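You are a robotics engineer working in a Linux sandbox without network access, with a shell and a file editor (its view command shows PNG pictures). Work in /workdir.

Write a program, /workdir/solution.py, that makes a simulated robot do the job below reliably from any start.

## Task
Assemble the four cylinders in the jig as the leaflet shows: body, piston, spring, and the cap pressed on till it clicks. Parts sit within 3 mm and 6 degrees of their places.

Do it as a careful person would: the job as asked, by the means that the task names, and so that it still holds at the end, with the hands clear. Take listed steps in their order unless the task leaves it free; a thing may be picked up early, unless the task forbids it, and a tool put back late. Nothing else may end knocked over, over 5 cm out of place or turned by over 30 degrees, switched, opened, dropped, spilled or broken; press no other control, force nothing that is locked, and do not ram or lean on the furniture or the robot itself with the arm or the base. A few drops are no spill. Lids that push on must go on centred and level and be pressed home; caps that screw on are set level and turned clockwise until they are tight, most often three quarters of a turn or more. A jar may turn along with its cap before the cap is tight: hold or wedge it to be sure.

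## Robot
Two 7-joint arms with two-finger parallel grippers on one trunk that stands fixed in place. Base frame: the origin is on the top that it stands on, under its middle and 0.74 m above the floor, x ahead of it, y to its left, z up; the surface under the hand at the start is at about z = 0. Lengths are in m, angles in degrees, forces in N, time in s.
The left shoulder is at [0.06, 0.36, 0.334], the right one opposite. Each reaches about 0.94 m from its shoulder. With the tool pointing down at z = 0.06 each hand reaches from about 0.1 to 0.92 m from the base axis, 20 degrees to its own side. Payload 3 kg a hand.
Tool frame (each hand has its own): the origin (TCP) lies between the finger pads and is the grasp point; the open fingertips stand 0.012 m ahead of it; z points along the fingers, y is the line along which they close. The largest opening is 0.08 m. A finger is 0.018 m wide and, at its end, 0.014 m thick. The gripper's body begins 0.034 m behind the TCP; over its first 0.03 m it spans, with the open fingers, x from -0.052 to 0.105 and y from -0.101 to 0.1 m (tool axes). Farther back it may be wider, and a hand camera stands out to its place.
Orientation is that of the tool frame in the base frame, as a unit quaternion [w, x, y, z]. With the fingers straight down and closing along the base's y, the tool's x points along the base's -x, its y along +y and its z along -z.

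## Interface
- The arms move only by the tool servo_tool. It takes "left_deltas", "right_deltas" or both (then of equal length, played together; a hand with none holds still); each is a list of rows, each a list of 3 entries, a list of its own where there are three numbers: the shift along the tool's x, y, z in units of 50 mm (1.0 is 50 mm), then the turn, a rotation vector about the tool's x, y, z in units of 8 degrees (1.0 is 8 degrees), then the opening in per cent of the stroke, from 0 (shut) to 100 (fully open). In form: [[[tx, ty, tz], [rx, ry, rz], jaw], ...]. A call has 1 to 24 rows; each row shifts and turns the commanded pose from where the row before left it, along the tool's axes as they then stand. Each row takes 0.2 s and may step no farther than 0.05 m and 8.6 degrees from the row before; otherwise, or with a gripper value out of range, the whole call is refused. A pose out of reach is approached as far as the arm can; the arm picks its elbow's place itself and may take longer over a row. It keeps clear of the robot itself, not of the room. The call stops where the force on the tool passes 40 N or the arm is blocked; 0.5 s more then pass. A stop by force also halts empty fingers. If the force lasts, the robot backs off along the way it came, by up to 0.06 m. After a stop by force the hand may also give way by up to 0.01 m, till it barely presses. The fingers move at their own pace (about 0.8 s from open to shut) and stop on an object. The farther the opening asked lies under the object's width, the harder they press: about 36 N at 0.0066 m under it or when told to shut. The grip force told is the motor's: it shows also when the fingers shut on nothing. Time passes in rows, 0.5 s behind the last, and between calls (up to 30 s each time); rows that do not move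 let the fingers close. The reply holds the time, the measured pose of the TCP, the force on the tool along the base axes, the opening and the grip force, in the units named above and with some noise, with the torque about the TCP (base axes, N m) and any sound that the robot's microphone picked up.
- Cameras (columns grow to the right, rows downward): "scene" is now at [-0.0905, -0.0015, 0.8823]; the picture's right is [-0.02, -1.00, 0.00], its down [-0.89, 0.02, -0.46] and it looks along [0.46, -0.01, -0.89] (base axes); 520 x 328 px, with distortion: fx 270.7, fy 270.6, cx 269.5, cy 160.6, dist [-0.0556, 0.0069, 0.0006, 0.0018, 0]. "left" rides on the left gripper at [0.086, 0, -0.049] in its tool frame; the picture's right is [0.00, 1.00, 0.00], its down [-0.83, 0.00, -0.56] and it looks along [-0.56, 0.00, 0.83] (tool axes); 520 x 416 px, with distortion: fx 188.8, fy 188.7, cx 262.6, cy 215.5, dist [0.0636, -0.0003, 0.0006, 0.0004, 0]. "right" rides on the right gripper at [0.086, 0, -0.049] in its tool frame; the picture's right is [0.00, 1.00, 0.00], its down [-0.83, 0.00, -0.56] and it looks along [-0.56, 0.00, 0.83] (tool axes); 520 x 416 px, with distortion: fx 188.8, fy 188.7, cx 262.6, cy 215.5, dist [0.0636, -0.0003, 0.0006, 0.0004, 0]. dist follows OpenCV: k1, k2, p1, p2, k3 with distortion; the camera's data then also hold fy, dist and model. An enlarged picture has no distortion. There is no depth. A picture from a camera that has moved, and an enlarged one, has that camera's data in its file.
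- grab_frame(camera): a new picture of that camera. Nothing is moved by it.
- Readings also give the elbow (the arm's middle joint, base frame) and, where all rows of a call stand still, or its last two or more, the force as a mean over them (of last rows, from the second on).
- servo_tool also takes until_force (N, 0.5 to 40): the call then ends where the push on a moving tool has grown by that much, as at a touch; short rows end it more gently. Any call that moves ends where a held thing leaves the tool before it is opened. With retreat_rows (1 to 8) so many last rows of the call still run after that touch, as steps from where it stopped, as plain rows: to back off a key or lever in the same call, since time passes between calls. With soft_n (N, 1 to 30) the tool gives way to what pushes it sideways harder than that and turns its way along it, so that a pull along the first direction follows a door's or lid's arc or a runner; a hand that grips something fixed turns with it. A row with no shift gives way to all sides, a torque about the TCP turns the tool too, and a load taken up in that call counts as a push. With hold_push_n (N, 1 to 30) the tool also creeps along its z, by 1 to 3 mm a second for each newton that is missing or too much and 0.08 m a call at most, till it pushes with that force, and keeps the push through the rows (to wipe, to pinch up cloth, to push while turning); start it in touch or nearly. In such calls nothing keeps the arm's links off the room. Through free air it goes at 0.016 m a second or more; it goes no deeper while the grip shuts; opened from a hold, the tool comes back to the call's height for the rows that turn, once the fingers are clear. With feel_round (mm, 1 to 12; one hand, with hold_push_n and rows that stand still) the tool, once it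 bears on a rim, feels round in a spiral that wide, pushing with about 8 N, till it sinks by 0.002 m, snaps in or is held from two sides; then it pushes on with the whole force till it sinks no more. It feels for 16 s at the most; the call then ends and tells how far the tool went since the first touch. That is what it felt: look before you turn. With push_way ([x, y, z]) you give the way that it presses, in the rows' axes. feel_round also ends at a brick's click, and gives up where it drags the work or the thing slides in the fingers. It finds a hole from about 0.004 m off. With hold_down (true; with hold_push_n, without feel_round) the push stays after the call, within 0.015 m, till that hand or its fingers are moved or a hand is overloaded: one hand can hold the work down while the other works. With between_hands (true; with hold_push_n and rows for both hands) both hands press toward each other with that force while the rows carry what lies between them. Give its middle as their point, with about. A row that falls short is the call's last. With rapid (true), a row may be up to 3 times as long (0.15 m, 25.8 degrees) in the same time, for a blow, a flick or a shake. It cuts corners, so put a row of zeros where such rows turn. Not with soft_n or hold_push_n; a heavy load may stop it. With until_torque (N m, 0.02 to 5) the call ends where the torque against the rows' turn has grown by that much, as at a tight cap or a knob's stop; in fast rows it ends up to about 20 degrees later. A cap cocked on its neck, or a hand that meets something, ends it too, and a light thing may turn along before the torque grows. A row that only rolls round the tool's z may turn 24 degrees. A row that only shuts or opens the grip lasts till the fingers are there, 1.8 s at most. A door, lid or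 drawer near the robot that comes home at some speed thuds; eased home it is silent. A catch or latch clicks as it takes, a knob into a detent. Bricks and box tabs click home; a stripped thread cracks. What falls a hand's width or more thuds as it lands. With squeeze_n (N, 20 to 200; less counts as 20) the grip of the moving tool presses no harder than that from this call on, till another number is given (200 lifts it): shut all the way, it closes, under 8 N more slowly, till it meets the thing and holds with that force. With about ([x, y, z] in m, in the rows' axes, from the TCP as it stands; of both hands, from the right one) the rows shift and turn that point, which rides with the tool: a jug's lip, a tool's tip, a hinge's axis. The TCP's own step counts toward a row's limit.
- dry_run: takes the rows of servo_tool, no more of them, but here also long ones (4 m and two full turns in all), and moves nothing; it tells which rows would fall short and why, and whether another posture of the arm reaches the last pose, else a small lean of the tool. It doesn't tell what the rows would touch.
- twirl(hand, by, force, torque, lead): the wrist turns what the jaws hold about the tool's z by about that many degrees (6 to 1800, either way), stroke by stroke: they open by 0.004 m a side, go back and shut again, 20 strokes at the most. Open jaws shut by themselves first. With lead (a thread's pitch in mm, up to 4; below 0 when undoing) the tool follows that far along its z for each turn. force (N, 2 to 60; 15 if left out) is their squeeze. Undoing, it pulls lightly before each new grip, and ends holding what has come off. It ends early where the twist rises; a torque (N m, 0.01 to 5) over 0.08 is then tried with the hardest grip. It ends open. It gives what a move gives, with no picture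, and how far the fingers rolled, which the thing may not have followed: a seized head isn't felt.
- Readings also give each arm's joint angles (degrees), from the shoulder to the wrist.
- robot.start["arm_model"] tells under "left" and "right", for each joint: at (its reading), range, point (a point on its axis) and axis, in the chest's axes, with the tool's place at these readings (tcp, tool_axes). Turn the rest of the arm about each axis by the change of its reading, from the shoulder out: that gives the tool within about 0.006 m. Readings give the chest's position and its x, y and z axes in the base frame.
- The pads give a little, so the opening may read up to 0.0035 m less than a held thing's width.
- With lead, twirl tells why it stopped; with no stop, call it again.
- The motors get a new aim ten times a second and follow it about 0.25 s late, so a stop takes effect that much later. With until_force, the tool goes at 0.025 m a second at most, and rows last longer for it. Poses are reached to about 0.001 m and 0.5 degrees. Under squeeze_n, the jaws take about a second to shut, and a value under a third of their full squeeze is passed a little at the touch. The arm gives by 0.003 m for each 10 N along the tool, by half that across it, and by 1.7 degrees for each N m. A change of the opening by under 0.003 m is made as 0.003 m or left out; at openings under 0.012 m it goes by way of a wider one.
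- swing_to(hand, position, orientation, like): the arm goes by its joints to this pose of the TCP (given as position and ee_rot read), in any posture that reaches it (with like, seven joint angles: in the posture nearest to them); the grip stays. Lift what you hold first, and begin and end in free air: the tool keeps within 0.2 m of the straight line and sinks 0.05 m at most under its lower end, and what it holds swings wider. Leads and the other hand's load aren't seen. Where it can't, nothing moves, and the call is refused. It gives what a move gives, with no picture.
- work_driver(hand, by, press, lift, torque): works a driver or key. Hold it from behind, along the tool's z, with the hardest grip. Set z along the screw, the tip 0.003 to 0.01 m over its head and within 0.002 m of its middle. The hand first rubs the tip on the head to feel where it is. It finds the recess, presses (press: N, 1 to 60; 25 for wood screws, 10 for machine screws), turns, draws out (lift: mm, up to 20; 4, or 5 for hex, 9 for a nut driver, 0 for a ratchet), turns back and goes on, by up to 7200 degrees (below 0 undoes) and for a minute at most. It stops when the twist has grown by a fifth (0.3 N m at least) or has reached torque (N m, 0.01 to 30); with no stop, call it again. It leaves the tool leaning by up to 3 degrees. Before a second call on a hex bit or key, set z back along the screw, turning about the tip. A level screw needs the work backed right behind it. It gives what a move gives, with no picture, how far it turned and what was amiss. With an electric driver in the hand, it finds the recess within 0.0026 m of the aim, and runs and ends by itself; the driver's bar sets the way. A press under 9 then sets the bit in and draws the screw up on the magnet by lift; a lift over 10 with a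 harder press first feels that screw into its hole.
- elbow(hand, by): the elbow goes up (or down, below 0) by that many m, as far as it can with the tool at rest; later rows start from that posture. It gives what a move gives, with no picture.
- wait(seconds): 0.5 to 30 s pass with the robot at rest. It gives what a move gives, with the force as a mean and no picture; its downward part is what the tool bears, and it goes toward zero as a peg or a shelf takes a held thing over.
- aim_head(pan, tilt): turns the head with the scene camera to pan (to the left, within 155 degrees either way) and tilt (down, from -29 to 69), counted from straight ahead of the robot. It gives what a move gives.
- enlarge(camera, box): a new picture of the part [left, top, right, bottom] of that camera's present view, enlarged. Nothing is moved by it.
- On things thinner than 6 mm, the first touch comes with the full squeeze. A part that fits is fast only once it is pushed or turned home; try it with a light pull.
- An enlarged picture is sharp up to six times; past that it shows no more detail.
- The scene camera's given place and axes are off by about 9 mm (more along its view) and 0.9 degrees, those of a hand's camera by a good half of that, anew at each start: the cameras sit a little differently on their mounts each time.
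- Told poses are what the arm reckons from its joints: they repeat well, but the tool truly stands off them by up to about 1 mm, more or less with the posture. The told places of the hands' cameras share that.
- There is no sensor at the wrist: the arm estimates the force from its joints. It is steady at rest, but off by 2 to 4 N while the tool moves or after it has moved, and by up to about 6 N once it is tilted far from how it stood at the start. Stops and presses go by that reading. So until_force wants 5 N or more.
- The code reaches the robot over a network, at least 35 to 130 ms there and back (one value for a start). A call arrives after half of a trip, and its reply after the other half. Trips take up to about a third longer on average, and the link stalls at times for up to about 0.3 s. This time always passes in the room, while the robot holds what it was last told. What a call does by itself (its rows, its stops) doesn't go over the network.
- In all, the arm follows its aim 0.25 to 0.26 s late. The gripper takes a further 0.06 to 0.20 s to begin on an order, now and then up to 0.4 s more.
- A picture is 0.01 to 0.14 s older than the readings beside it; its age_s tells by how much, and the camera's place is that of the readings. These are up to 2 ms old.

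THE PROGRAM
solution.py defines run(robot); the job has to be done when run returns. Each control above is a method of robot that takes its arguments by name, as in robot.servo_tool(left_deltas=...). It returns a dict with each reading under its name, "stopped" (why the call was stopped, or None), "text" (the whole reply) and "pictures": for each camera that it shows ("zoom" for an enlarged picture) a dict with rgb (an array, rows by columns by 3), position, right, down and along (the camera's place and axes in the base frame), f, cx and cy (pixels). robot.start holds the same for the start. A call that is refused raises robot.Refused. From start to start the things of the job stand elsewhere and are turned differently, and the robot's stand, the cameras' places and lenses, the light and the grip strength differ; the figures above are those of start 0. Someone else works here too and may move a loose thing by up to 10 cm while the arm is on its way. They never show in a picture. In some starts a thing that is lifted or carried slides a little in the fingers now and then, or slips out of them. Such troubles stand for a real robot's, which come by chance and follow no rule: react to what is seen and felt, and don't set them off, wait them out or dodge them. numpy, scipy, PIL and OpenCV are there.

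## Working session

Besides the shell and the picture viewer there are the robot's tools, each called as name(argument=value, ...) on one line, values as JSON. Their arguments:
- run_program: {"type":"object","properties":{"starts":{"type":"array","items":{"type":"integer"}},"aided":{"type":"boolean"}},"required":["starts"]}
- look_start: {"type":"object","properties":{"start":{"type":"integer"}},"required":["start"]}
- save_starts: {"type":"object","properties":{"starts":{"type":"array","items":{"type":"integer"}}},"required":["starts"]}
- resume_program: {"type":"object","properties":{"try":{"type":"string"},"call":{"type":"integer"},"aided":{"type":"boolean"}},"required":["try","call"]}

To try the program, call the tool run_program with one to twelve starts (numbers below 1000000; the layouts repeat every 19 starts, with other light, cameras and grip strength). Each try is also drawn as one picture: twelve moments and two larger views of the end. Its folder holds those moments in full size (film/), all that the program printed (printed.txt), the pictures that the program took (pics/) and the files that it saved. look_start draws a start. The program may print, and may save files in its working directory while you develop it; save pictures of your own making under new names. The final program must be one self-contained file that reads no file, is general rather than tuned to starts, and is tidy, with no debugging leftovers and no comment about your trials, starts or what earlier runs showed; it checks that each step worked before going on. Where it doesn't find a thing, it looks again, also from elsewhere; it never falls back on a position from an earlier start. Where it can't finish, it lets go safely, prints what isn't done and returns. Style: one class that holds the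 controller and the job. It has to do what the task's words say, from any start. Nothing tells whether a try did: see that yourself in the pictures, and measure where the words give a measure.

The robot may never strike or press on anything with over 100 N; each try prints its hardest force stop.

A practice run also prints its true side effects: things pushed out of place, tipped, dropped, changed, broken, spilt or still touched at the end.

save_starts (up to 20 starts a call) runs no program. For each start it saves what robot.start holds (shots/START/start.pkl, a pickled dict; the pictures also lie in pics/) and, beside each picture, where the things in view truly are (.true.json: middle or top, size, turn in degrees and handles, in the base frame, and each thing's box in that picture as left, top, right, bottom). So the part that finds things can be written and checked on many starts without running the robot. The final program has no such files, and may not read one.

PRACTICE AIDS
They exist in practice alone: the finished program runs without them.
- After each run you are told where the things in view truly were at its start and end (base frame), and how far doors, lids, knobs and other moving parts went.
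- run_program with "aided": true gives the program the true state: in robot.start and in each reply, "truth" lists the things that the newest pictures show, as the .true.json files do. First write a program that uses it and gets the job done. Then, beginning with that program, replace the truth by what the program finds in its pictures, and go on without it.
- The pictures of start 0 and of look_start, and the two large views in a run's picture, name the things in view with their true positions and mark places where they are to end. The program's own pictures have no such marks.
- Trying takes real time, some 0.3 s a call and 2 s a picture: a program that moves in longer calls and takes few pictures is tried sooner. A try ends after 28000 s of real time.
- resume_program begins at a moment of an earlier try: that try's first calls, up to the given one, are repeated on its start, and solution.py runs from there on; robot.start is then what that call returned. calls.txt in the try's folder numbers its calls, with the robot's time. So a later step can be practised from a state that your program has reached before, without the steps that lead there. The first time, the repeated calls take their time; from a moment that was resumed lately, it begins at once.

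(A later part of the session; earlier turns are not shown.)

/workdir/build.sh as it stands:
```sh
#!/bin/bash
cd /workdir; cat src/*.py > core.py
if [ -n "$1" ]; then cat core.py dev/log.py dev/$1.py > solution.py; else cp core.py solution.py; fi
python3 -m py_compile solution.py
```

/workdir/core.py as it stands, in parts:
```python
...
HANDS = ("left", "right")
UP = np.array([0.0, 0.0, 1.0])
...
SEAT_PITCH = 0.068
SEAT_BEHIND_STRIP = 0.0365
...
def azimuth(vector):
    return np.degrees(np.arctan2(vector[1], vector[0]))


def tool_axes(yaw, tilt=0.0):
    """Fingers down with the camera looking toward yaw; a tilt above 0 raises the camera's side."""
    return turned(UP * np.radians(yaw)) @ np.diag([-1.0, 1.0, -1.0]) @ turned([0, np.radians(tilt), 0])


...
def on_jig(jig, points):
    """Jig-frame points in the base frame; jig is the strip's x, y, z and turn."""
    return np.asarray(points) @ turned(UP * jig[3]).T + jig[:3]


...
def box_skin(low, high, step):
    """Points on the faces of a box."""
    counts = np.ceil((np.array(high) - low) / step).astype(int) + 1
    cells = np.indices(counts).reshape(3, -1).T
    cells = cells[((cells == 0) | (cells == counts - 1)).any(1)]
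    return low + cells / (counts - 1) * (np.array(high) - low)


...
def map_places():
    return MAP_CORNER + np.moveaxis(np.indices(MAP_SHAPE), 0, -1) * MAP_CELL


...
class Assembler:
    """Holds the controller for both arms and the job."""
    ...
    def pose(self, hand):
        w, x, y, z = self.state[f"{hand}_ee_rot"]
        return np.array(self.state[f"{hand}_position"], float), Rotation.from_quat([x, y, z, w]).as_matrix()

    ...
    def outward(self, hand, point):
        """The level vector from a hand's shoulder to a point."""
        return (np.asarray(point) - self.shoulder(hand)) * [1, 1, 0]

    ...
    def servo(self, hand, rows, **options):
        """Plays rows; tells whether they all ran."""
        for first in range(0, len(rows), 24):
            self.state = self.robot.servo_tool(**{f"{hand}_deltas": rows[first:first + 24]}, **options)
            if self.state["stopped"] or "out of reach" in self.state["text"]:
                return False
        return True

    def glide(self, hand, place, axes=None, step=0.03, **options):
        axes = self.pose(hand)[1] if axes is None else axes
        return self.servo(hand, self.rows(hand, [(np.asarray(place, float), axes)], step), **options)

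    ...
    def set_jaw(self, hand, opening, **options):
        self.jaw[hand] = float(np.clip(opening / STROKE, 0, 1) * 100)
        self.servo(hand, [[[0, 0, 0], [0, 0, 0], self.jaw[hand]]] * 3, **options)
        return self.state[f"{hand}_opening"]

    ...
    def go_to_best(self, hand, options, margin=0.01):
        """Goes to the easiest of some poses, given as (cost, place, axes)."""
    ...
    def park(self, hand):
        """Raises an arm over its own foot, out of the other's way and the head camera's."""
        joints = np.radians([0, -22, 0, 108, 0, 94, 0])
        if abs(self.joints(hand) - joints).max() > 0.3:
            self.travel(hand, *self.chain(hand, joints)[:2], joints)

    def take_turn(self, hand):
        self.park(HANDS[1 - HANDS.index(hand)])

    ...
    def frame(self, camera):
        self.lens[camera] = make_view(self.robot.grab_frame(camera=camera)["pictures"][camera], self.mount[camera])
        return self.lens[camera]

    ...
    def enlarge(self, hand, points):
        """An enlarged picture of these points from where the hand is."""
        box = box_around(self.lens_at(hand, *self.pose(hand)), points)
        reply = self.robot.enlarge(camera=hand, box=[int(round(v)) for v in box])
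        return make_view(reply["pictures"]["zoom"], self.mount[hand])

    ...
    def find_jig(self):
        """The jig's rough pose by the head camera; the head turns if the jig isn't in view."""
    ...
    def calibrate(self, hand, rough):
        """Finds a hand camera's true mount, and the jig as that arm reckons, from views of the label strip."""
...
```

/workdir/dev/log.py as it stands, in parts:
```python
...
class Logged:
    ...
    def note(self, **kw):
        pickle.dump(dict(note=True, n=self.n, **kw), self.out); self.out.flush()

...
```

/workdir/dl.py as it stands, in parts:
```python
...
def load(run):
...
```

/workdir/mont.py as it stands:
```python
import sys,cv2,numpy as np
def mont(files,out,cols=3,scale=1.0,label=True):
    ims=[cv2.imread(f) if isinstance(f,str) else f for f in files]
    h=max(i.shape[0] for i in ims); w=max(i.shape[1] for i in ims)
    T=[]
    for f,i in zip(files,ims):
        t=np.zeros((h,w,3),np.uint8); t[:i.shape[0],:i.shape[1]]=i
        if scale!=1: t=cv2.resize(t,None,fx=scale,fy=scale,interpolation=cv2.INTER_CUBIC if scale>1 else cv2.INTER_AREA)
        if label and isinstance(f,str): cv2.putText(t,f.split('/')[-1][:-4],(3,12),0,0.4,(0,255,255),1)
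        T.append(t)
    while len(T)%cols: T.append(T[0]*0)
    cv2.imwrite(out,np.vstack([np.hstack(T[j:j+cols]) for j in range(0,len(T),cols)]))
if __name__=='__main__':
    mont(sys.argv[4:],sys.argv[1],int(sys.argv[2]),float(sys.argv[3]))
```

View /workdir/start0/pics/000_scene.png

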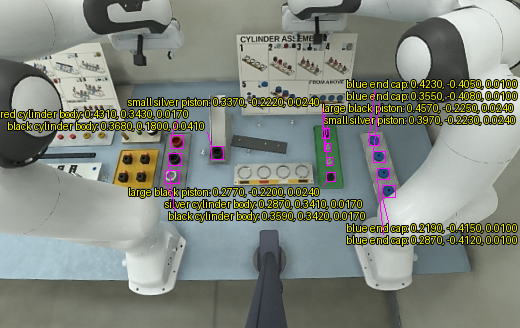

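run_program(starts=[10,11,12,13,14,15,16,17,18], aided=true)

```text
start 10: the program ran to its end; ended at 102 s after 104 calls; force stops 0; side effects: none; picture: runs/014_start10/film.png
truly, at the start (base frame, m): black cylinder body middle [0.368, 0.28, 0.041], turned -90.0 degrees; small silver piston middle [0.402, -0.134, 0.024], turned -85.0 degrees; red cylinder body middle [0.404, 0.429, 0.017], turned -84.0 degrees; large black piston middle [0.283, -0.145, 0.024], turned -85.0 degrees; return spring middle [0.417, -0.073, 0.007], turned 0.0 degrees; silver cylinder body middle [0.261, 0.414, 0.017], turned -84.0 degrees; large black piston middle [0.462, -0.129, 0.024], turned -85.0 degrees; return spring middle [0.485, -0.067, 0.007], turned -156.0 degrees; black cylinder body middle [0.332, 0.421, 0.017], turned -84.0 degrees; small silver piston middle [0.343, -0.139, 0.024], turned -85.0 degrees; blue end cap middle [0.22, -0.279, 0.01], turned -110.0 degrees; blue end cap middle [0.284, -0.302, 0.01], turned -110.0 degrees; blue end cap middle [0.348, -0.326, 0.01], turned -110.0 degrees; blue end cap middle [0.412, -0.349, 0.01], turned -110.0 degrees; leaflet middle [0.642, 0.02, 0.133], turned -90.0 degrees; long grey tray middle [0.332, 0.421, 0.005], turned -84.0 degrees
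truly, at the end (base frame, m): black cylinder body middle [0.368, 0.28, 0.041], turned -90.0 degrees; small silver piston middle [0.402, -0.134, 0.024], turned -85.0 degrees; red cylinder body middle [0.404, 0.429, 0.017], turned -84.0 degrees; large black piston middle [0.283, -0.145, 0.024], turned -85.0 degrees; return spring middle [0.417, -0.073, 0.007], turned 0.0 degrees; silver cylinder body middle [0.261, 0.414, 0.017], turned -84.0 degrees; large black piston middle [0.462, -0.129, 0.024], turned -85.0 degrees; return spring middle [0.485, -0.067, 0.007], turned -156.0 degrees; black cylinder body middle [0.332, 0.421, 0.017], turned -84.0 degrees; small silver piston middle [0.343, -0.139, 0.024], turned -85.0 degrees; blue end cap middle [0.22, -0.279, 0.01], turned -110.0 degrees; blue end cap middle [0.284, -0.302, 0.01], turned -110.0 degrees; blue end cap middle [0.348, -0.326, 0.01], turned -110.0 degrees; blue end cap middle [0.412, -0.349, 0.01], turned -110.0 degrees
left mount [-0.6723  0.5204  3.1492] [0.3998 0.1216 0.4898] jig [261.3338  79.0249  14.      -5.8677]
right mount [-4.088  -1.5788 -0.9446] [ 0.0526 -0.1404 -0.1929] jig [261.6823  80.6295  14.      -1.3846]
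[((0.208, 0.038, 0.007), 0, -117.0), ((0.417, -0.073, 0.007), 0, 0.0), ((0.485, -0.067, 0.007), 90, -156.0), ((0.207, -0.036, 0.007), 0, -170.0)]

start 11: the program ran to its end; ended at 114 s after 113 calls; force stops 0; side effects: none; picture: runs/014_start11/film.png
truly, at the start (base frame, m): black cylinder body middle [0.375, 0.276, 0.041], turned -89.0 degrees; small silver piston middle [0.335, -0.144, 0.024], turned -90.0 degrees; red cylinder body middle [0.499, 0.418, 0.017], turned -81.0 degrees; large black piston middle [0.215, -0.143, 0.024], turned -90.0 degrees; silver cylinder body middle [0.357, 0.396, 0.017], turned -81.0 degrees; large black piston middle [0.395, -0.144, 0.024], turned -90.0 degrees; return spring middle [0.458, -0.134, 0.007], turned -73.0 degrees; black cylinder body middle [0.428, 0.407, 0.017], turned -81.0 degrees; small silver piston middle [0.275, -0.143, 0.024], turned -90.0 degrees; blue end cap middle [0.202, -0.276, 0.01], turned -110.0 degrees; blue end cap middle [0.266, -0.3, 0.01], turned -110.0 degrees; blue end cap middle [0.33, -0.323, 0.01], turned -110.0 degrees; blue end cap middle [0.394, -0.346, 0.01], turned -110.0 degrees; leaflet middle [0.639, 0.032, 0.133], turned -89.0 degrees; pressure gauge middle [0.473, 0.537, 0.027], turned -90.0 degrees; green air coupling middle [0.473, 0.593, 0.027], turned -90.0 degrees
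truly, at the end (base frame, m): black cylinder body middle [0.375, 0.276, 0.041], turned -89.0 degrees; small silver piston middle [0.335, -0.144, 0.024], turned -90.0 degrees; return spring middle [0.378, -0.052, 0.007], turned -168.0 degrees; red cylinder body middle [0.499, 0.418, 0.017], turned -81.0 degrees; large black piston middle [0.215, -0.143, 0.024], turned -90.0 degrees; return spring middle [0.291, -0.099, 0.017], turned 148.0 degrees; silver cylinder body middle [0.357, 0.396, 0.017], turned -81.0 degrees; large black piston middle [0.395, -0.144, 0.024], turned -90.0 degrees; return spring middle [0.458, -0.134, 0.007], turned -73.0 degrees; black cylinder body middle [0.428, 0.407, 0.017], turned -81.0 degrees; small silver piston middle [0.275, -0.143, 0.024], turned -90.0 degrees; return spring middle [0.355, 0.077, 0.007], turned 41.0 degrees; blue end cap middle [0.202, -0.276, 0.01], turned -110.0 degrees; blue end cap middle [0.266, -0.3, 0.01], turned -110.0 degrees; blue end cap middle [0.33, -0.323, 0.01], turned -110.0 degrees; blue end cap middle [0.394, -0.346, 0.01], turned -110.0 degrees
left mount [-1.0263  3.3137 -7.9862] [-0.1736  0.6559 -0.1526] jig [261.5153  79.7331  14.       2.2739]
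right mount [-6.8229  2.8321  7.6194] [ 0.1833 -0.2699  0.1672] jig [261.3346  80.8746  14.      -2.9085]
[((0.378, -0.052, 0.007), 0, -168.0), ((0.291, -0.099, 0.017), 0, 148.0), ((0.458, -0.134, 0.007), 0, -73.0), ((0.355, 0.077, 0.007), 0, 41.0)]

start 12: the program ran to its end; ended at 115 s after 109 calls; force stops 0; side effects: none; picture: runs/014_start12/film.png
truly, at the start (base frame, m): black cylinder body middle [0.368, 0.08, 0.041], turned -90.0 degrees; small silver piston middle [0.396, -0.308, 0.024], turned -83.0 degrees; return spring middle [0.488, -0.178, 0.007], turned -169.0 degrees; red cylinder body middle [0.387, 0.221, 0.017], turned -73.0 degrees; large black piston middle [0.277, -0.322, 0.024], turned -83.0 degrees; silver cylinder body middle [0.249, 0.179, 0.017], turned -73.0 degrees; large black piston middle [0.456, -0.3, 0.024], turned -83.0 degrees; black cylinder body middle [0.318, 0.2, 0.017], turned -73.0 degrees; small silver piston middle [0.337, -0.315, 0.024], turned -83.0 degrees; return spring middle [0.479, -0.103, 0.007], turned -103.0 degrees; blue end cap middle [0.279, -0.528, 0.01], turned -68.0 degrees; blue end cap middle [0.342, -0.502, 0.01], turned -68.0 degrees; blue end cap middle [0.405, -0.476, 0.01], turned -68.0 degrees; leaflet middle [0.642, -0.18, 0.133], turned -90.0 degrees; long green tray middle [0.366, -0.311, 0.005], turned -83.0 degrees; spring holder middle [0.413, -0.12, 0.009], turned -90.0 degrees
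truly, at the end (base frame, m): black cylinder body middle [0.368, 0.08, 0.041], turned -90.0 degrees; small silver piston middle [0.396, -0.308, 0.024], turned -83.0 degrees; return spring middle [0.488, -0.178, 0.007], turned -169.0 degrees; red cylinder body middle [0.387, 0.221, 0.017], turned -73.0 degrees; large black piston middle [0.277, -0.322, 0.024], turned -83.0 degrees; return spring middle [0.281, 0.044, 0.007], turned 155.0 degrees; silver cylinder body middle [0.249, 0.179, 0.017], turned -73.0 degrees; large black piston middle [0.456, -0.3, 0.024], turned -83.0 degrees; return spring middle [0.171, 0.092, 0.007], turned 87.0 degrees; black cylinder body middle [0.318, 0.2, 0.017], turned -73.0 degrees; small silver piston middle [0.337, -0.315, 0.024], turned -83.0 degrees; return spring middle [0.479, -0.103, 0.007], turned -103.0 degrees; blue end cap middle [0.216, -0.554, 0.01], turned -68.0 degrees; blue end cap middle [0.279, -0.528, 0.01], turned -68.0 degrees; blue end cap middle [0.342, -0.502, 0.01], turned -68.0 degrees; blue end cap middle [0.405, -0.476, 0.01], turned -68.0 degrees
left mount [-0.8809  2.15   -1.7852] [-0.2888  0.1014 -0.0572] jig [ 261.9134 -119.2865   14.        2.1596]
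right mount [-1.2111  2.8177  1.4645] [ 0.2749  0.4542 -0.005 ] jig [ 262.5087 -120.2629   14.       -0.2006]
[((0.488, -0.178, 0.007), 0, -169.0), ((0.281, 0.044, 0.007), 0, 155.0), ((0.171, 0.092, 0.007), 0, 87.0), ((0.479, -0.103, 0.007), 0, -103.0)]

start 13: the program ran to its end; ended at 111 s after 113 calls; force stops 0; side effects: none; picture: runs/014_start13/film.png
truly, at the start (base frame, m): black cylinder body middle [0.368, 0.28, 0.041], turned -90.0 degrees; small silver piston middle [0.406, -0.13, 0.024], turned -95.0 degrees; red cylinder body middle [0.377, 0.43, 0.017], turned -93.0 degrees; large black piston middle [0.286, -0.12, 0.024], turned -95.0 degrees; large black piston middle [0.466, -0.135, 0.024], turned -95.0 degrees; return spring middle [0.49, 0.112, 0.007], turned 164.0 degrees; black cylinder body middle [0.305, 0.433, 0.017], turned -93.0 degrees; small silver piston middle [0.346, -0.125, 0.024], turned -95.0 degrees; blue end cap middle [0.227, -0.285, 0.01], turned -84.0 degrees; blue end cap middle [0.295, -0.278, 0.01], turned -84.0 degrees; blue end cap middle [0.363, -0.271, 0.01], turned -84.0 degrees; blue end cap middle [0.43, -0.264, 0.01], turned -84.0 degrees; leaflet middle [0.64, 0.029, 0.133], turned -89.0 degrees; pressure gauge middle [0.473, 0.537, 0.027], turned -90.0 degrees; green air coupling middle [0.473, 0.593, 0.027], turned -90.0 degrees; exhaust silencer middle [0.451, 0.64, 0.029], turned -90.0 degrees
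truly, at the end (base frame, m): black cylinder body middle [0.368, 0.28, 0.041], turned -90.0 degrees; small silver piston middle [0.406, -0.13, 0.024], turned -95.0 degrees; return spring middle [0.3, 0.254, 0.007], turned -166.0 degrees; red cylinder body middle [0.377, 0.43, 0.017], turned -93.0 degrees; large black piston middle [0.286, -0.12, 0.024], turned -95.0 degrees; return spring middle [0.4, -0.05, 0.007], turned 99.0 degrees; silver cylinder body middle [0.233, 0.437, 0.017], turned -93.0 degrees; large black piston middle [0.466, -0.135, 0.024], turned -95.0 degrees; return spring middle [0.49, 0.112, 0.007], turned 164.0 degrees; black cylinder body middle [0.305, 0.433, 0.017], turned -93.0 degrees; small silver piston middle [0.346, -0.125, 0.024], turned -95.0 degrees; blue end cap middle [0.227, -0.285, 0.01], turned -84.0 degrees; blue end cap middle [0.295, -0.278, 0.01], turned -84.0 degrees; blue end cap middle [0.363, -0.271, 0.01], turned -84.0 degrees; blue end cap middle [0.43, -0.264, 0.01], turned -84.0 degrees
left mount [-2.2904 -1.5747  9.7027] [-0.4384  0.3069  0.2448] jig [261.3843  79.4061  14.      -1.1942]
right mount [-4.9556  5.557  -0.7031] [ 0.2413 -0.0493  0.1314] jig [262.6422  80.164   14.      -1.1047]
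[((0.3, 0.254, 0.007), 0, -166.0), ((0.4, -0.05, 0.007), 90, 99.0), ((0.49, 0.112, 0.007), 0, 164.0), ((0.161, -0.172, 0.007), 0, 127.0)]

start 14: the program ran to its end; ended at 111 s after 107 calls; force stops 0; side effects: none; picture: runs/014_start14/film.png
truly, at the start (base frame, m): black cylinder body middle [0.368, 0.23, 0.041], turned -90.0 degrees; small silver piston middle [0.414, -0.187, 0.024], turned -87.0 degrees; red cylinder body middle [0.534, 0.353, 0.017], turned -100.0 degrees; large black piston middle [0.294, -0.192, 0.024], turned -87.0 degrees; silver cylinder body middle [0.392, 0.379, 0.017], turned -100.0 degrees; large black piston middle [0.474, -0.184, 0.024], turned -87.0 degrees; black cylinder body middle [0.463, 0.366, 0.017], turned -100.0 degrees; small silver piston middle [0.354, -0.19, 0.024], turned -87.0 degrees; blue end cap middle [0.348, -0.313, 0.01], turned -90.0 degrees; blue end cap middle [0.416, -0.312, 0.01], turned -90.0 degrees; blue end cap middle [0.484, -0.312, 0.01], turned -90.0 degrees; blue end cap middle [0.552, -0.311, 0.01], turned -90.0 degrees; leaflet middle [0.642, -0.03, 0.133], turned -90.0 degrees; pressure gauge middle [0.473, 0.487, 0.027], turned -90.0 degrees; long grey tray middle [0.463, 0.366, 0.005], turned -100.0 degrees; green air coupling middle [0.473, 0.543, 0.027], turned -90.0 degrees
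truly, at the end (base frame, m): black cylinder body middle [0.368, 0.23, 0.041], turned -90.0 degrees; small silver piston middle [0.414, -0.187, 0.024], turned -87.0 degrees; return spring middle [0.366, 0.003, 0.007], turned -65.0 degrees; red cylinder body middle [0.534, 0.353, 0.017], turned -100.0 degrees; large black piston middle [0.294, -0.192, 0.024], turned -87.0 degrees; return spring middle [0.376, 0.103, 0.007], turned 62.0 degrees; silver cylinder body middle [0.392, 0.379, 0.017], turned -100.0 degrees; large black piston middle [0.474, -0.184, 0.024], turned -87.0 degrees; return spring middle [0.207, 0.283, 0.007], turned 67.0 degrees; black cylinder body middle [0.463, 0.366, 0.017], turned -100.0 degrees; small silver piston middle [0.354, -0.19, 0.024], turned -87.0 degrees; blue end cap middle [0.348, -0.313, 0.01], turned -90.0 degrees; blue end cap middle [0.416, -0.312, 0.01], turned -90.0 degrees; blue end cap middle [0.484, -0.312, 0.01], turned -90.0 degrees; blue end cap middle [0.552, -0.311, 0.01], turned -90.0 degrees
left mount [-2.7404  2.4529  9.5432] [-0.1719  0.2476  0.0514] jig [261.7845  29.6167  14.      -1.7171]
right mount [ 3.1691  2.4029 -1.7504] [ 0.0497 -0.1044 -0.2577] jig [261.5682  28.5887  14.      -1.6304]
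[((0.366, 0.003, 0.007), 0, -65.0), ((0.376, 0.103, 0.007), 0, 62.0), ((0.207, 0.283, 0.007), 0, 67.0), ((0.221, -0.073, 0.007), 0, 142.0)]

start 15: the program ran to its end; ended at 107 s after 109 calls; force stops 0; side effects: none; picture: runs/014_start15/film.png
truly, at the start (base frame, m): black cylinder body middle [0.368, 0.28, 0.041], turned -90.0 degrees; small silver piston middle [0.385, -0.151, 0.024], turned -90.0 degrees; return spring middle [0.368, 0.073, 0.007], turned -92.0 degrees; red cylinder body middle [0.397, 0.396, 0.017], turned -105.0 degrees; large black piston middle [0.265, -0.151, 0.024], turned -90.0 degrees; return spring middle [0.39, -0.183, 0.011], turned -167.0 degrees; silver cylinder body middle [0.257, 0.433, 0.017], turned -105.0 degrees; large black piston middle [0.445, -0.151, 0.024], turned -90.0 degrees; return spring middle [0.436, 0.209, 0.007], turned 90.0 degrees; black cylinder body middle [0.327, 0.414, 0.017], turned -105.0 degrees; small silver piston middle [0.325, -0.151, 0.024], turned -90.0 degrees; return spring middle [0.46, 0.048, 0.007], turned 86.0 degrees; blue end cap middle [0.253, -0.334, 0.01], turned -71.0 degrees; blue end cap middle [0.318, -0.312, 0.01], turned -71.0 degrees; blue end cap middle [0.382, -0.29, 0.01], turned -71.0 degrees; blue end cap middle [0.446, -0.269, 0.01], turned -71.0 degrees
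truly, at the end (base frame, m): black cylinder body middle [0.368, 0.28, 0.041], turned -90.0 degrees; small silver piston middle [0.385, -0.151, 0.024], turned -90.0 degrees; return spring middle [0.368, 0.073, 0.007], turned -92.0 degrees; red cylinder body middle [0.397, 0.396, 0.017], turned -105.0 degrees; large black piston middle [0.265, -0.151, 0.024], turned -90.0 degrees; return spring middle [0.39, -0.183, 0.011], turned -167.0 degrees; silver cylinder body middle [0.257, 0.433, 0.017], turned -105.0 degrees; large black piston middle [0.445, -0.151, 0.024], turned -90.0 degrees; return spring middle [0.436, 0.209, 0.007], turned 90.0 degrees; black cylinder body middle [0.327, 0.414, 0.017], turned -105.0 degrees; small silver piston middle [0.325, -0.151, 0.024], turned -90.0 degrees; return spring middle [0.46, 0.048, 0.007], turned 86.0 degrees; blue end cap middle [0.253, -0.334, 0.01], turned -71.0 degrees; blue end cap middle [0.318, -0.312, 0.01], turned -71.0 degrees; blue end cap middle [0.382, -0.29, 0.01], turned -71.0 degrees; blue end cap middle [0.446, -0.269, 0.01], turned -71.0 degrees
left mount [ 5.8612 -1.666  11.9096] [-0.6395  0.2487  0.0942] jig [261.0218  79.5562  14.      -1.0628]
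right mount [ 6.5886 -1.5301 -5.8614] [0.3665 0.107  0.6171] jig [260.5742  80.7592  14.       0.1681]
[((0.368, 0.073, 0.007), 0, -92.0), ((0.39, -0.183, 0.011), 0, -167.0), ((0.436, 0.209, 0.007), 0, 90.0), ((0.46, 0.048, 0.007), 90, 86.0)]

start 16: the program ran to its end; ended at 110 s after 107 calls; force stops 0; side effects: none; picture: runs/014_start16/film.png
truly, at the start (base frame, m): black cylinder body middle [0.378, 0.233, 0.041], turned -92.0 degrees; small silver piston middle [0.39, -0.166, 0.024], turned -89.0 degrees; return spring middle [0.576, 0.326, 0.007], turned 121.0 degrees; red cylinder body middle [0.404, 0.365, 0.017], turned -92.0 degrees; large black piston middle [0.27, -0.168, 0.024], turned -89.0 degrees; return spring middle [0.486, 0.034, 0.007], turned -40.0 degrees; silver cylinder body middle [0.261, 0.37, 0.017], turned -92.0 degrees; large black piston middle [0.45, -0.165, 0.024], turned -89.0 degrees; return spring middle [0.377, 0.106, 0.007], turned 100.0 degrees; black cylinder body middle [0.333, 0.368, 0.017], turned -92.0 degrees; small silver piston middle [0.33, -0.167, 0.024], turned -89.0 degrees; blue end cap middle [0.284, -0.309, 0.01], turned -102.0 degrees; blue end cap middle [0.35, -0.323, 0.01], turned -102.0 degrees; blue end cap middle [0.417, -0.337, 0.01], turned -102.0 degrees; blue end cap middle [0.483, -0.352, 0.01], turned -102.0 degrees; leaflet middle [0.642, -0.03, 0.133], turned -90.0 degrees
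truly, at the end (base frame, m): black cylinder body middle [0.378, 0.233, 0.041], turned -92.0 degrees; small silver piston middle [0.39, -0.166, 0.024], turned -89.0 degrees; red cylinder body middle [0.404, 0.365, 0.017], turned -92.0 degrees; large black piston middle [0.27, -0.168, 0.024], turned -89.0 degrees; return spring middle [0.486, 0.034, 0.007], turned -40.0 degrees; silver cylinder body middle [0.261, 0.37, 0.017], turned -92.0 degrees; large black piston middle [0.45, -0.165, 0.024], turned -89.0 degrees; return spring middle [0.377, 0.106, 0.007], turned 100.0 degrees; black cylinder body middle [0.333, 0.368, 0.017], turned -92.0 degrees; small silver piston middle [0.33, -0.167, 0.024], turned -89.0 degrees; return spring middle [0.214, 0.095, 0.007], turned -47.0 degrees; blue end cap middle [0.284, -0.309, 0.01], turned -102.0 degrees; blue end cap middle [0.35, -0.323, 0.01], turned -102.0 degrees; blue end cap middle [0.417, -0.337, 0.01], turned -102.0 degrees; blue end cap middle [0.483, -0.352, 0.01], turned -102.0 degrees
left mount [ 0.521  -2.6106  0.1643] [-0.0657  0.0422 -0.5558] jig [261.6003  30.2732  14.      -2.2498]
right mount [ -0.6759   3.8367 -16.7332] [-0.1421  0.3139 -0.0448] jig [262.8398  30.0853  14.      -1.3027]
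[((0.576, 0.326, 0.007), 0, 121.0), ((0.486, 0.034, 0.007), 0, -40.0), ((0.377, 0.106, 0.007), 0, 100.0), ((0.214, 0.095, 0.007), 0, -47.0)]

start 17: the program ran to its end; ended at 104 s after 103 calls; force stops 0; side effects: none; picture: runs/014_start17/film.png
truly, at the start (base frame, m): black cylinder body middle [0.377, 0.178, 0.041], turned -95.0 degrees; small silver piston middle [0.372, -0.211, 0.024], turned -76.0 degrees; red cylinder body middle [0.394, 0.329, 0.017], turned -84.0 degrees; large black piston middle [0.255, -0.239, 0.024], turned -76.0 degrees; silver cylinder body middle [0.251, 0.315, 0.017], turned -84.0 degrees; large black piston middle [0.43, -0.197, 0.024], turned -76.0 degrees; return spring middle [0.484, 0.092, 0.007], turned 16.0 degrees; black cylinder body middle [0.323, 0.322, 0.017], turned -84.0 degrees; small silver piston middle [0.313, -0.225, 0.024], turned -76.0 degrees; blue end cap middle [0.349, -0.402, 0.01], turned -80.0 degrees; blue end cap middle [0.416, -0.391, 0.01], turned -80.0 degrees; blue end cap middle [0.483, -0.38, 0.01], turned -80.0 degrees; blue end cap middle [0.551, -0.368, 0.01], turned -80.0 degrees; leaflet middle [0.642, -0.078, 0.133], turned -91.0 degrees; pressure gauge middle [0.473, 0.437, 0.027], turned -90.0 degrees; green air coupling middle [0.473, 0.493, 0.027], turned -90.0 degrees
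truly, at the end (base frame, m): black cylinder body middle [0.377, 0.178, 0.041], turned -95.0 degrees; small silver piston middle [0.372, -0.211, 0.024], turned -76.0 degrees; return spring middle [0.144, 0.026, 0.007], turned 128.0 degrees; red cylinder body middle [0.394, 0.329, 0.017], turned -84.0 degrees; large black piston middle [0.255, -0.239, 0.024], turned -76.0 degrees; return spring middle [0.343, 0.042, 0.007], turned 179.0 degrees; silver cylinder body middle [0.251, 0.315, 0.017], turned -84.0 degrees; large black piston middle [0.43, -0.197, 0.024], turned -76.0 degrees; return spring middle [0.484, 0.092, 0.007], turned 16.0 degrees; black cylinder body middle [0.323, 0.322, 0.017], turned -84.0 degrees; small silver piston middle [0.313, -0.225, 0.024], turned -76.0 degrees; return spring middle [0.237, 0.199, 0.007], turned 1.0 degrees; blue end cap middle [0.349, -0.402, 0.01], turned -80.0 degrees; blue end cap middle [0.416, -0.391, 0.01], turned -80.0 degrees; blue end cap middle [0.483, -0.38, 0.01], turned -80.0 degrees; blue end cap middle [0.551, -0.368, 0.01], turned -80.0 degrees
left mount [-1.8715  0.3261  0.4113] [0.0651 0.4718 0.1848] jig [261.7653 -19.7616  14.       0.2622]
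right mount [-7.3651  1.0946  1.9121] [ 0.1507 -0.2406  0.2293] jig [262.3711 -20.6017  14.      -1.1118]
[((0.144, 0.026, 0.007), 0, 128.0), ((0.343, 0.042, 0.007), 0, 179.0), ((0.484, 0.092, 0.007), 0, 16.0), ((0.237, 0.199, 0.007), 0, 1.0)]

start 18: the program ran to its end; ended at 100 s after 103 calls; force stops 0; side effects: none; picture: runs/014_start18/film.png
truly, at the start (base frame, m): black cylinder body middle [0.368, 0.18, 0.041], turned -90.0 degrees; small silver piston middle [0.352, -0.233, 0.024], turned -99.0 degrees; return spring middle [0.502, 0.07, 0.007], turned -101.0 degrees; red cylinder body middle [0.433, 0.293, 0.017], turned -85.0 degrees; large black piston middle [0.233, -0.215, 0.024], turned -99.0 degrees; silver cylinder body middle [0.29, 0.282, 0.017], turned -85.0 degrees; large black piston middle [0.411, -0.242, 0.024], turned -99.0 degrees; black cylinder body middle [0.362, 0.287, 0.017], turned -85.0 degrees; small silver piston middle [0.292, -0.224, 0.024], turned -99.0 degrees; blue end cap middle [0.334, -0.387, 0.01], turned -83.0 degrees; blue end cap middle [0.401, -0.379, 0.01], turned -83.0 degrees; blue end cap middle [0.469, -0.371, 0.01], turned -83.0 degrees; blue end cap middle [0.537, -0.363, 0.01], turned -83.0 degrees; leaflet middle [0.642, -0.08, 0.133], turned -90.0 degrees; pressure gauge middle [0.473, 0.437, 0.027], turned -90.0 degrees; long white tray middle [0.435, -0.375, 0.005], turned -83.0 degrees
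truly, at the end (base frame, m): black cylinder body middle [0.368, 0.18, 0.041], turned -90.0 degrees; small silver piston middle [0.352, -0.233, 0.024], turned -99.0 degrees; return spring middle [0.502, 0.07, 0.007], turned -101.0 degrees; red cylinder body middle [0.433, 0.293, 0.017], turned -85.0 degrees; large black piston middle [0.233, -0.215, 0.024], turned -99.0 degrees; return spring middle [0.373, 0.257, 0.01], turned -168.0 degrees; silver cylinder body middle [0.29, 0.282, 0.017], turned -85.0 degrees; large black piston middle [0.411, -0.242, 0.024], turned -99.0 degrees; black cylinder body middle [0.362, 0.287, 0.017], turned -85.0 degrees; small silver piston middle [0.292, -0.224, 0.024], turned -99.0 degrees; return spring middle [0.35, -0.124, 0.007], turned -132.0 degrees; blue end cap middle [0.334, -0.387, 0.01], turned -83.0 degrees; blue end cap middle [0.401, -0.379, 0.01], turned -83.0 degrees; blue end cap middle [0.469, -0.371, 0.01], turned -83.0 degrees; blue end cap middle [0.537, -0.363, 0.01], turned -83.0 degrees
left mount [ 0.5837  2.4415 -6.8823] [ 0.0871 -0.0387 -0.2869] jig [261.4835 -19.6651  14.      -1.1311]
right mount [  3.7577   3.3574 -10.7683] [-0.251   0.2329 -0.308 ] jig [261.9543 -21.0961  14.      -3.6903]
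[((0.502, 0.07, 0.007), 0, -101.0), ((0.373, 0.257, 0.01), 90, -168.0), ((0.164, -0.046, 0.007), 0, 60.0), ((0.35, -0.124, 0.007), 0, -132.0)]
```

```bash
cd /workdir; ls runs/004_start0/pics/*.png | wc -l; python3 - <<'E'
import glob,json
from dl import *
seen={}
for r in sorted(glob.glob('runs/013_*')+glob.glob('runs/014_*'))[:4]:
    for l in load(r):
        for t in (l.get('truth') or []):
            seen.setdefault(t['name'],t)
for k,t in seen.items(): print(k,t['centre'],t['size'],t.get('foot_top_z'))
E
ls runs/004_start0/pics/*.png | tr '\n' ' ' | sed 's/runs.004_start0.pics.//g'
```

```text
22
black cylinder body [0.368, 0.18, 0.041] [0.04, 0.04, 0.025] [0.028, 0.053]
small silver piston [0.397, -0.223, 0.024] [0.023, 0.023, 0.039] [0.004, 0.043]
return spring [0.39, 0.07, 0.007] [0.014, 0.014, 0.014] [-0.003, 0.016]
red cylinder body [0.431, 0.343, 0.017] [0.04, 0.04, 0.025] [0.004, 0.029]
large black piston [0.277, -0.22, 0.024] [0.029, 0.029, 0.039] [0.004, 0.043]
silver cylinder body [0.287, 0.341, 0.017] [0.04, 0.04, 0.025] [0.004, 0.029]
blue end cap [0.219, -0.415, 0.01] [0.04, 0.04, 0.012] [0.004, 0.016]
long green tray [0.367, -0.222, 0.005] [0.09, 0.26, 0.01] [0.0, 0.01]
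spring holder [0.42, 0.031, 0.009] [0.21, 0.048, 0.018] [0.0, 0.018]
leaflet [0.649, 0.011, 0.133] [0.42, 0.193, 0.265] [0.0, 0.265]
long grey tray [0.463, 0.402, 0.005] [0.1, 0.24, 0.01] [0.0, 0.01]
solenoid coil [0.292, 0.552, 0.017] [0.024, 0.039, 0.026] [0.004, 0.03]
pressure gauge [0.473, 0.537, 0.027] [0.04, 0.04, 0.046] [0.004, 0.05]
green air coupling [0.473, 0.593, 0.027] [0.018, 0.018, 0.046] [0.004, 0.05]
exhaust silencer [0.495, 0.64, 0.029] [0.016, 0.016, 0.05] [0.004, 0.054]
long white tray [0.285, -0.276, 0.005] [0.09, 0.29, 0.01] [0.0, 0.01]
000_left.png 000_right.png 000_scene.png 005_left.png 006_zoom.png 007_zoom.png 008_zoom.png 011_left.png 012_zoom.png 014_left.png 015_zoom.png 018_left.png 023_right.png 024_zoom.png 026_right.png 027_zoom.png 030_right.png 031_zoom.png 032_zoom.png 035_right.png 036_zoom.png 037_zoom.png 
```

```bash
cd /workdir; p=runs/004_start0/pics; python3 mont.py v/a.png 3 1.0 $p/006_zoom.png $p/007_zoom.png $p/012_zoom.png $p/015_zoom.png $p/024_zoom.png $p/027_zoom.png $p/031_zoom.png $p/032_zoom.png $p/036_zoom.png; python3 -c "
import cv2; print(cv2.imread('v/a.png').shape)"
```

```text
(1251, 1560, 3)
```

View /workdir/v/a.png

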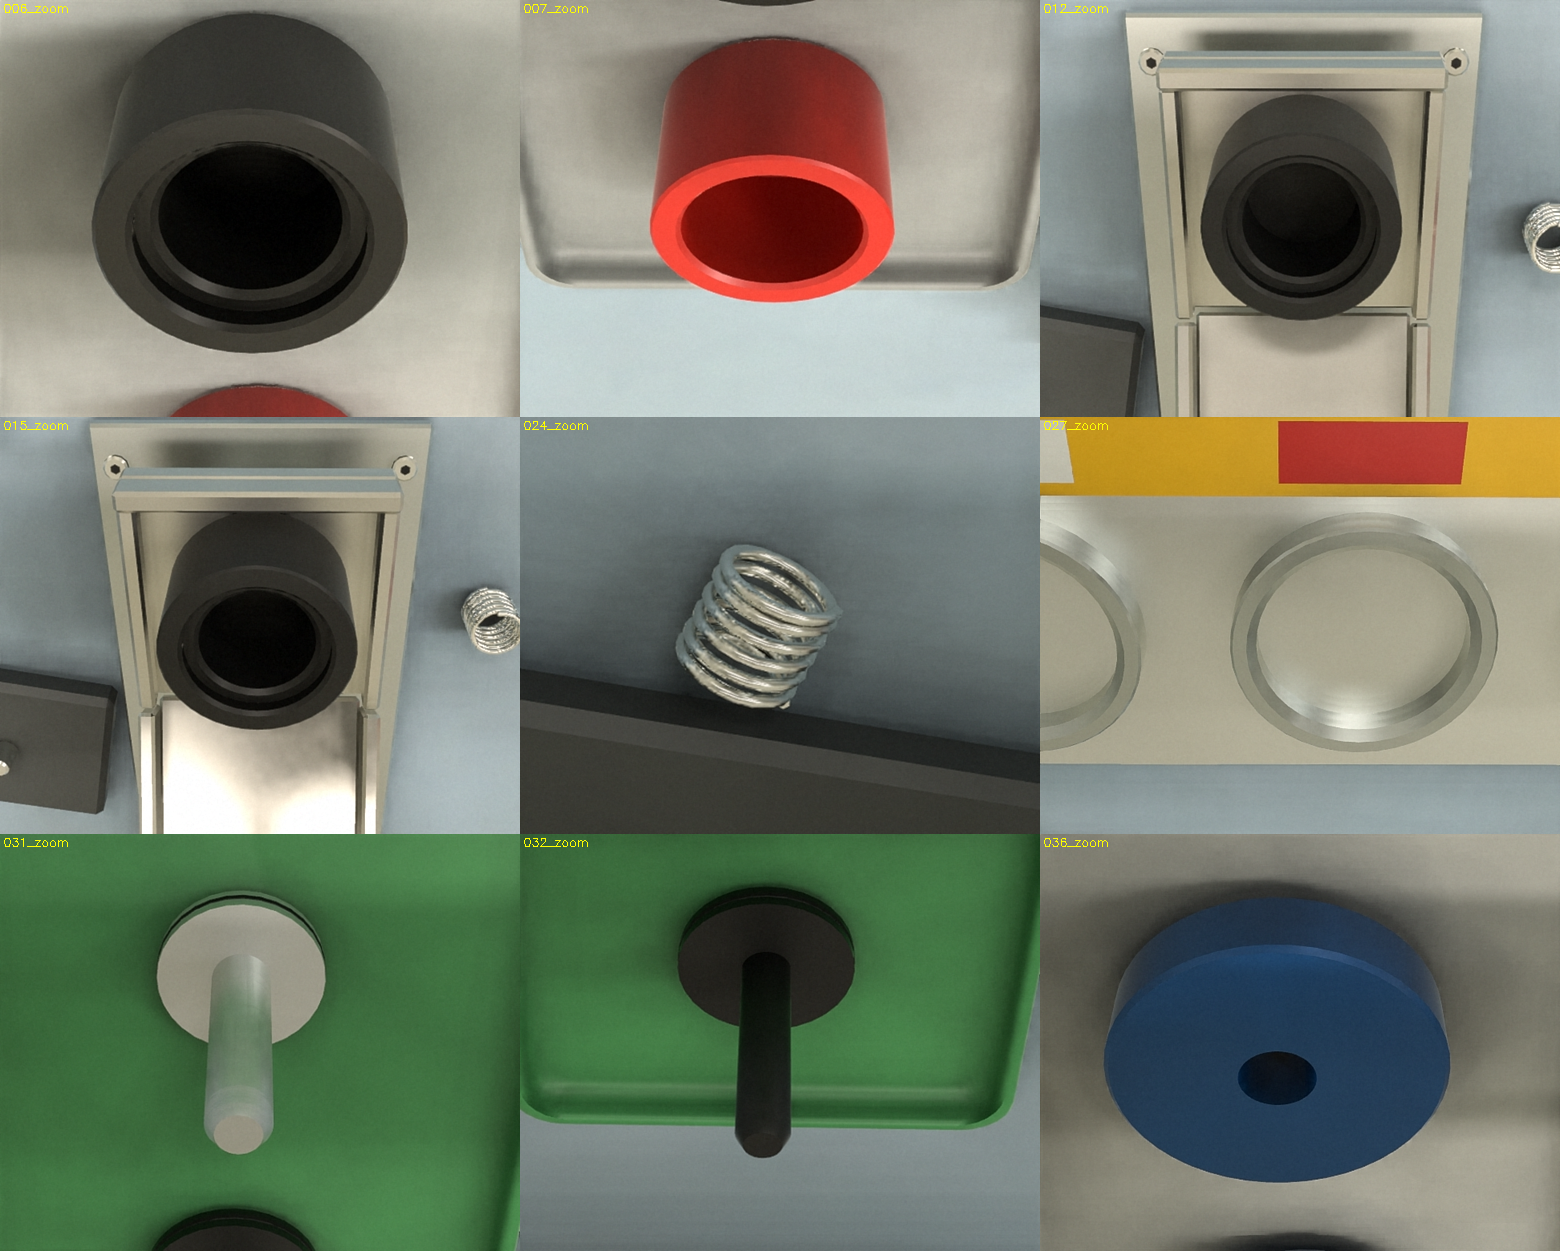

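```bash
cd /workdir; cat > dev/manip1.py <<'E'


def run(robot):
    R = Logged(robot); a = Assembler(R)
    T = {}
    def truth():
        return [t for t in R.truth]
    a.heights[:] = 0.18
    for h in HANDS:
        a.park(h)
    R.tag = 'scene'
    rough = a.find_jig()
    things = list(R.truth)
    xy = map_places() - rough[:2]
    a.heights[:] = np.where(xy[..., 0] > 0.3, np.clip(0.065 + (xy[..., 0] - 0.3) * 2, 0, 0.26), 0.06)
    ch = (abs(xy[..., 1] - 0.2) < 0.04) & (xy[..., 0] > 0.14)
    a.heights[ch] = np.maximum(a.heights[ch], 0.05 + (xy[..., 0][ch] - 0.14) * 0.45)
    a.heights[(xy[..., 1] < -0.6) & (map_places()[..., 1] < -0.525)] = 2
    a.heights[np.linalg.norm(map_places() - [-0.04, 0], axis=-1) < 0.07] = 2
    for h in HANDS:
        a.take_turn(h)
        R.tag = 'cal'
        a.calibrate(h, rough)
        print(h, 'mount', a.mount[h][:3] * 1e3, np.degrees(a.mount[h][3:]), 'jig', a.jig[h] * 1e3)
        R.note(hand=h, mount=a.mount[h], jig=a.jig[h])
    def near(name, p):
        c = [t for t in R.truth if name in t['name']]
        c.sort(key=lambda t: np.linalg.norm(np.array(t['centre'][:2]) - p[:2]))
        return c[0] if c else None
    def shot(h, tag, p, r=0.03, z0=0, z1=0.04):
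        R.tag = tag; a.frame(h); tr = R.truth
        R.tag = tag + 'z'; a.enlarge(h, p + box_skin(np.array([-r, -r, z0]), np.array([r, r, z1]), 1)); R.truth = tr
    def stand(h, p, tilt=0):
        az = azimuth(a.outward(h, p))
        return a.go_to_best(h, [(0, p, tool_axes(az + d, tilt)) for d in (0, -30, 30)], 0.002)
    def lower(h, p, fast_to, force=6):
        axes = a.pose(h)[1]
        a.glide(h, p + UP * fast_to, axes, step=0.006)
        ok = a.glide(h, p, axes, step=0.001, until_force=force)
        print('   lower', ok, a.pose(h)[0], a.state[h + '_ft_force'])
        return ok
    def pick(h, name, p, grip, opening):
        a.take_turn(h); a.set_jaw(h, opening)
        print('stand', stand(h, np.array([p[0], p[1], p[2] + 0.085])))
        shot(h, 'hover', p)
        t = near(name, p); p = np.array(t['centre'][:2] + [t['foot_top_z'][0]]); print(t)
        R.note(step='pick', name=name, p=p)
        axes = a.pose(h)[1]
        a.glide(h, p + UP * 0.085, axes)
        lower(h, p + UP * grip, 0.008)
        shot(h, 'open', p)
        print('   grip', a.set_jaw(h, 0, squeeze_n=30), a.state[h + '_grip_force'], a.state[h + '_ft_force'])
        shot(h, 'shut', p)
        a.glide(h, p + UP * max(0.1, grip + 0.06), axes, step=0.015)
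    def place(h, name, seat, z, grip, opening):
        p = on_jig(a.jig[h], [SEAT_BEHIND_STRIP, (1.5 - seat) * SEAT_PITCH, 0]); p[2] = z
        print('stand', stand(h, p + UP * (grip + 0.055)))
        axes = a.pose(h)[1]
        shot(h, 'carry', a.pose(h)[0] - UP * grip); print(near(name, p))
        shot(h, 'target', p * [1, 1, 0] + UP * 0.014)
        R.note(step='place', name=name, p=p, seat=seat)
        a.glide(h, p + UP * (grip + 0.045), axes)
        if name == 'return spring':
            lower(h, p + UP * grip, 0.018)
        else:
            lower(h, p + UP * (grip - 0.004), 0.028 if 'body' not in name else 0.016)
        shot(h, 'down', p); print(near(name, p))
        a.set_jaw(h, opening)
        a.glide(h, p * [1, 1, 0] + UP * 0.1, axes, step=0.015)
        shot(h, 'after', p * [1, 1, 0] + UP * 0.014); print(near(name, p))
        return p
    def foot(t): return np.array(t['centre'][:2] + [t['foot_top_z'][0]])
    def of(name): return sorted([foot(t) for t in things if name in t['name'] and not t['tilt']], key=lambda p: -p[0])
    print([(t['name'], t['centre']) for t in things])
    blacks = of('black cylinder')
    for seat, name, p in [(0, 'black cylinder body', blacks[0]), (1, 'red cylinder body', of('red cyl')[0]), (2, 'silver cylinder body', of('silver cyl')[0]), (3, 'black cylinder body', blacks[1])]:
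        pick('left', name, p, 0.028, 0.056); place('left', name, seat, 0.014, 0.028, 0.052)
    small, large = of('small silver'), of('large black')
    for seat, name, p in [(0, 'small silver piston', small[0]), (1, 'large black piston', large[0]), (2, 'large black piston', large[1]), (3, 'small silver piston', small[1])]:
        pick('right', name, p, 0.039, 0.03); place('right', name, seat, 0.017, 0.039, 0.02)
    for seat, p in enumerate(of('return spring')):
        h = 'left' if p[1] > 0 else 'right'
        pick(h, 'return spring', p, 0.015, 0.03); place(h, 'return spring', seat, 0.040, 0.015, 0.024)
    for seat, p in enumerate(of('blue end')[:2]):
        h = 'right'
        pick(h, 'blue end cap', p, 0.0175, 0.056); q = place(h, 'blue end cap', seat, 0.038, 0.0175, 0.052)
        a.set_jaw(h, 0.014)
        axes = a.pose(h)[1]
        a.glide(h, q * [1, 1, 0] + UP * 0.072, axes, step=0.006)
        R.verbose = True
        for k in range(9):
            a.servo(h, [[[0, 0, 0.02], [0, 0, 0], a.jaw[h]]] * 2)
            if a.state[h + '_ft_force'][2] > 30: break
        R.verbose = False
        a.glide(h, q * [1, 1, 0] + UP * 0.1, axes, step=0.015)
        shot(h, 'pressed', q * [1, 1, 0] + UP * 0.014); print(near('blue', q))
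    a.park('right'); a.park('left')
E
./build.sh manip1
```

```text
(no output)
```

run_program(starts=[0], aided=true)

```text
start 0: the program ran to its end; ended at 534 s after 444 calls; force stops 5, the hardest at 50 N; side effects: none; picture: runs/015_start0/film.png
truly, at the start (base frame, m): black cylinder body middle [0.368, 0.18, 0.041], turned -90.0 degrees; small silver piston middle [0.397, -0.223, 0.024], turned -91.0 degrees; return spring middle [0.39, 0.07, 0.007], turned 67.0 degrees; red cylinder body middle [0.431, 0.343, 0.017], turned -89.0 degrees; large black piston middle [0.277, -0.22, 0.024], turned -91.0 degrees; return spring middle [0.521, -0.101, 0.007], turned -16.0 degrees; silver cylinder body middle [0.287, 0.341, 0.017], turned -89.0 degrees; large black piston middle [0.457, -0.225, 0.024], turned -91.0 degrees; return spring middle [0.389, 0.241, 0.007], turned -171.0 degrees; black cylinder body middle [0.359, 0.342, 0.017], turned -89.0 degrees; small silver piston middle [0.337, -0.222, 0.024], turned -91.0 degrees; return spring middle [0.512, 0.03, 0.007], turned 144.0 degrees; blue end cap middle [0.219, -0.415, 0.01], turned -87.0 degrees; blue end cap middle [0.287, -0.412, 0.01], turned -87.0 degrees; blue end cap middle [0.355, -0.408, 0.01], turned -87.0 degrees; blue end cap middle [0.423, -0.405, 0.01], turned -87.0 degrees
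truly, at the end (base frame, m): black cylinder body middle [0.298, 0.083, 0.027], turned -108.0 degrees; small silver piston middle [0.298, 0.083, 0.037], turned -50.0 degrees; return spring middle [0.39, 0.07, 0.007], turned 67.0 degrees; red cylinder body middle [0.299, 0.014, 0.027], turned -142.0 degrees; large black piston middle [0.298, -0.054, 0.034], turned -91.0 degrees; return spring middle [0.521, -0.101, 0.007], turned -16.0 degrees; silver cylinder body middle [0.278, 0.325, 0.017], turned -91.0 degrees; large black piston middle [0.299, 0.014, 0.037], turned -22.0 degrees; return spring middle [0.36, 0.129, 0.007], turned 172.0 degrees; black cylinder body middle [0.298, -0.122, 0.027], turned -158.0 degrees; small silver piston middle [0.298, -0.122, 0.037], turned -103.0 degrees; return spring middle [0.512, 0.03, 0.007], turned 144.0 degrees; blue end cap middle [0.219, -0.415, 0.01], turned -87.0 degrees; blue end cap middle [0.287, -0.412, 0.01], turned -87.0 degrees; blue end cap middle [0.298, 0.015, 0.043], turned 38.0 degrees; blue end cap middle [0.298, 0.083, 0.043], turned -87.0 degrees
 t=518.1 right p=[0.2984, 0.0143, 0.0724] F=[-0.1, 0.2, -0.9] op=0.0141/0.1 q=[ 57.  14.   0. 148.   1.  18. -31.] stop=None ['stops so far: 5, the hardest at 50 N']
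  #431 servo_tool t=519.0 right p=[0.2985, 0.0144, 0.0704] F=[0.3, 0.6, -0.3] op=0.0141/0.0 q=[ 57.  15.   0. 148.   1.  18. -31.] stop=None ['stops so far: 5, the hardest at 50 N']
  #432 servo_tool t=520.0 right p=[0.2986, 0.0143, 0.0686] F=[-0.6, 0.4, 0.0] op=0.0141/0.1 q=[ 57.  15.   0. 147.   1.  18. -31.] stop=None ['stops so far: 5, the hardest at 50 N']
  #433 servo_tool t=520.9 right p=[0.2985, 0.0142, 0.0667] F=[-0.3, -0.2, 0.1] op=0.0141/0.0 q=[ 57.  16.   0. 147.   1.  17. -31.] stop=None ['stops so far: 5, the hardest at 50 N']
  #434 servo_tool t=521.9 right p=[0.2982, 0.014, 0.0641] F=[-0.2, 0.4, 0.4] op=0.0141/0.1 q=[ 57.  16.   0. 147.   1.  17. -31.] stop=None ['stops so far: 5, the hardest at 50 N']
  #435 servo_tool t=522.9 right p=[0.2983, 0.0142, 0.0625] F=[-0.1, 0.3, -0.9] op=0.0141/0.1 q=[ 57.  16.   0. 147.   1.  17. -31.] stop=None ['stops so far: 5, the hardest at 50 N']
  #436 servo_tool t=523.8 right p=[0.2986, 0.0143, 0.0619] F=[-0.4, -1.0, 2.9] op=0.0141/0.0 q=[ 57.  16.   0. 147.   1.  16. -31.] stop=None ['stops so far: 5, the hardest at 50 N']
  #437 servo_tool t=524.8 right p=[0.2986, 0.0146, 0.0618] F=[-1.6, -2.4, 7.7] op=0.0141/0.2 q=[ 57.  16.   0. 147.   1.  16. -31.] stop=None ['stops so far: 5, the hardest at 50 N']
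  #438 servo_tool t=525.7 right p=[0.2986, 0.0147, 0.0617] F=[-2.8, -4.2, 13.4] op=0.0141/0.0 q=[ 57.  16.   0. 147.   1.  17. -31.] stop=None ['stops so far: 5, the hardest at 50 N']
  #439 servo_tool t=526.7 right p=[0.2986, 0.0148, 0.0616] F=[-3.7, -5.7, 18.9] op=0.0141/0.1 q=[ 57.  16.   0. 147.   1.  17. -31.] stop=None ['stops so far: 5, the hardest at 50 N']
  #440 servo_tool t=527.9 right p=[0.2983, 0.0143, 0.0927] F=[-0.5, -0.4, -0.1] op=0.0141/0.1 q=[ 57.  11.   1. 148.   1.  21. -31.] stop=None ['stops so far: 5, the hardest at 50 N']
{'name': 'blue end cap', 'centre': [0.298, 0.015, 0.043], 'size': [0.04, 0.04, 0.012], 'yaw': 38.0, 'tilt': 0, 'foot_top_z': [0.037, 0.049]}
  #443 servo_tool t=533.4 right p=[0.4824, -0.3604, 0.5592] F=[0.8, -0.2, 0.8] op=0.0141/0.0 q=[ 28. -24. -21. 108.  -8.  94.   8.] stop=None ['stops so far: 5, the hardest at 50 N']
  #444 servo_tool t=534.3 right p=[0.4832, -0.3605, 0.559] F=[0.0, 0.1, 1.7] op=0.0141/0.0 q=[ 28. -24. -21. 108.  -8.  94.   8.] stop=None ['stops so far: 5, the hardest at 50 N']
```

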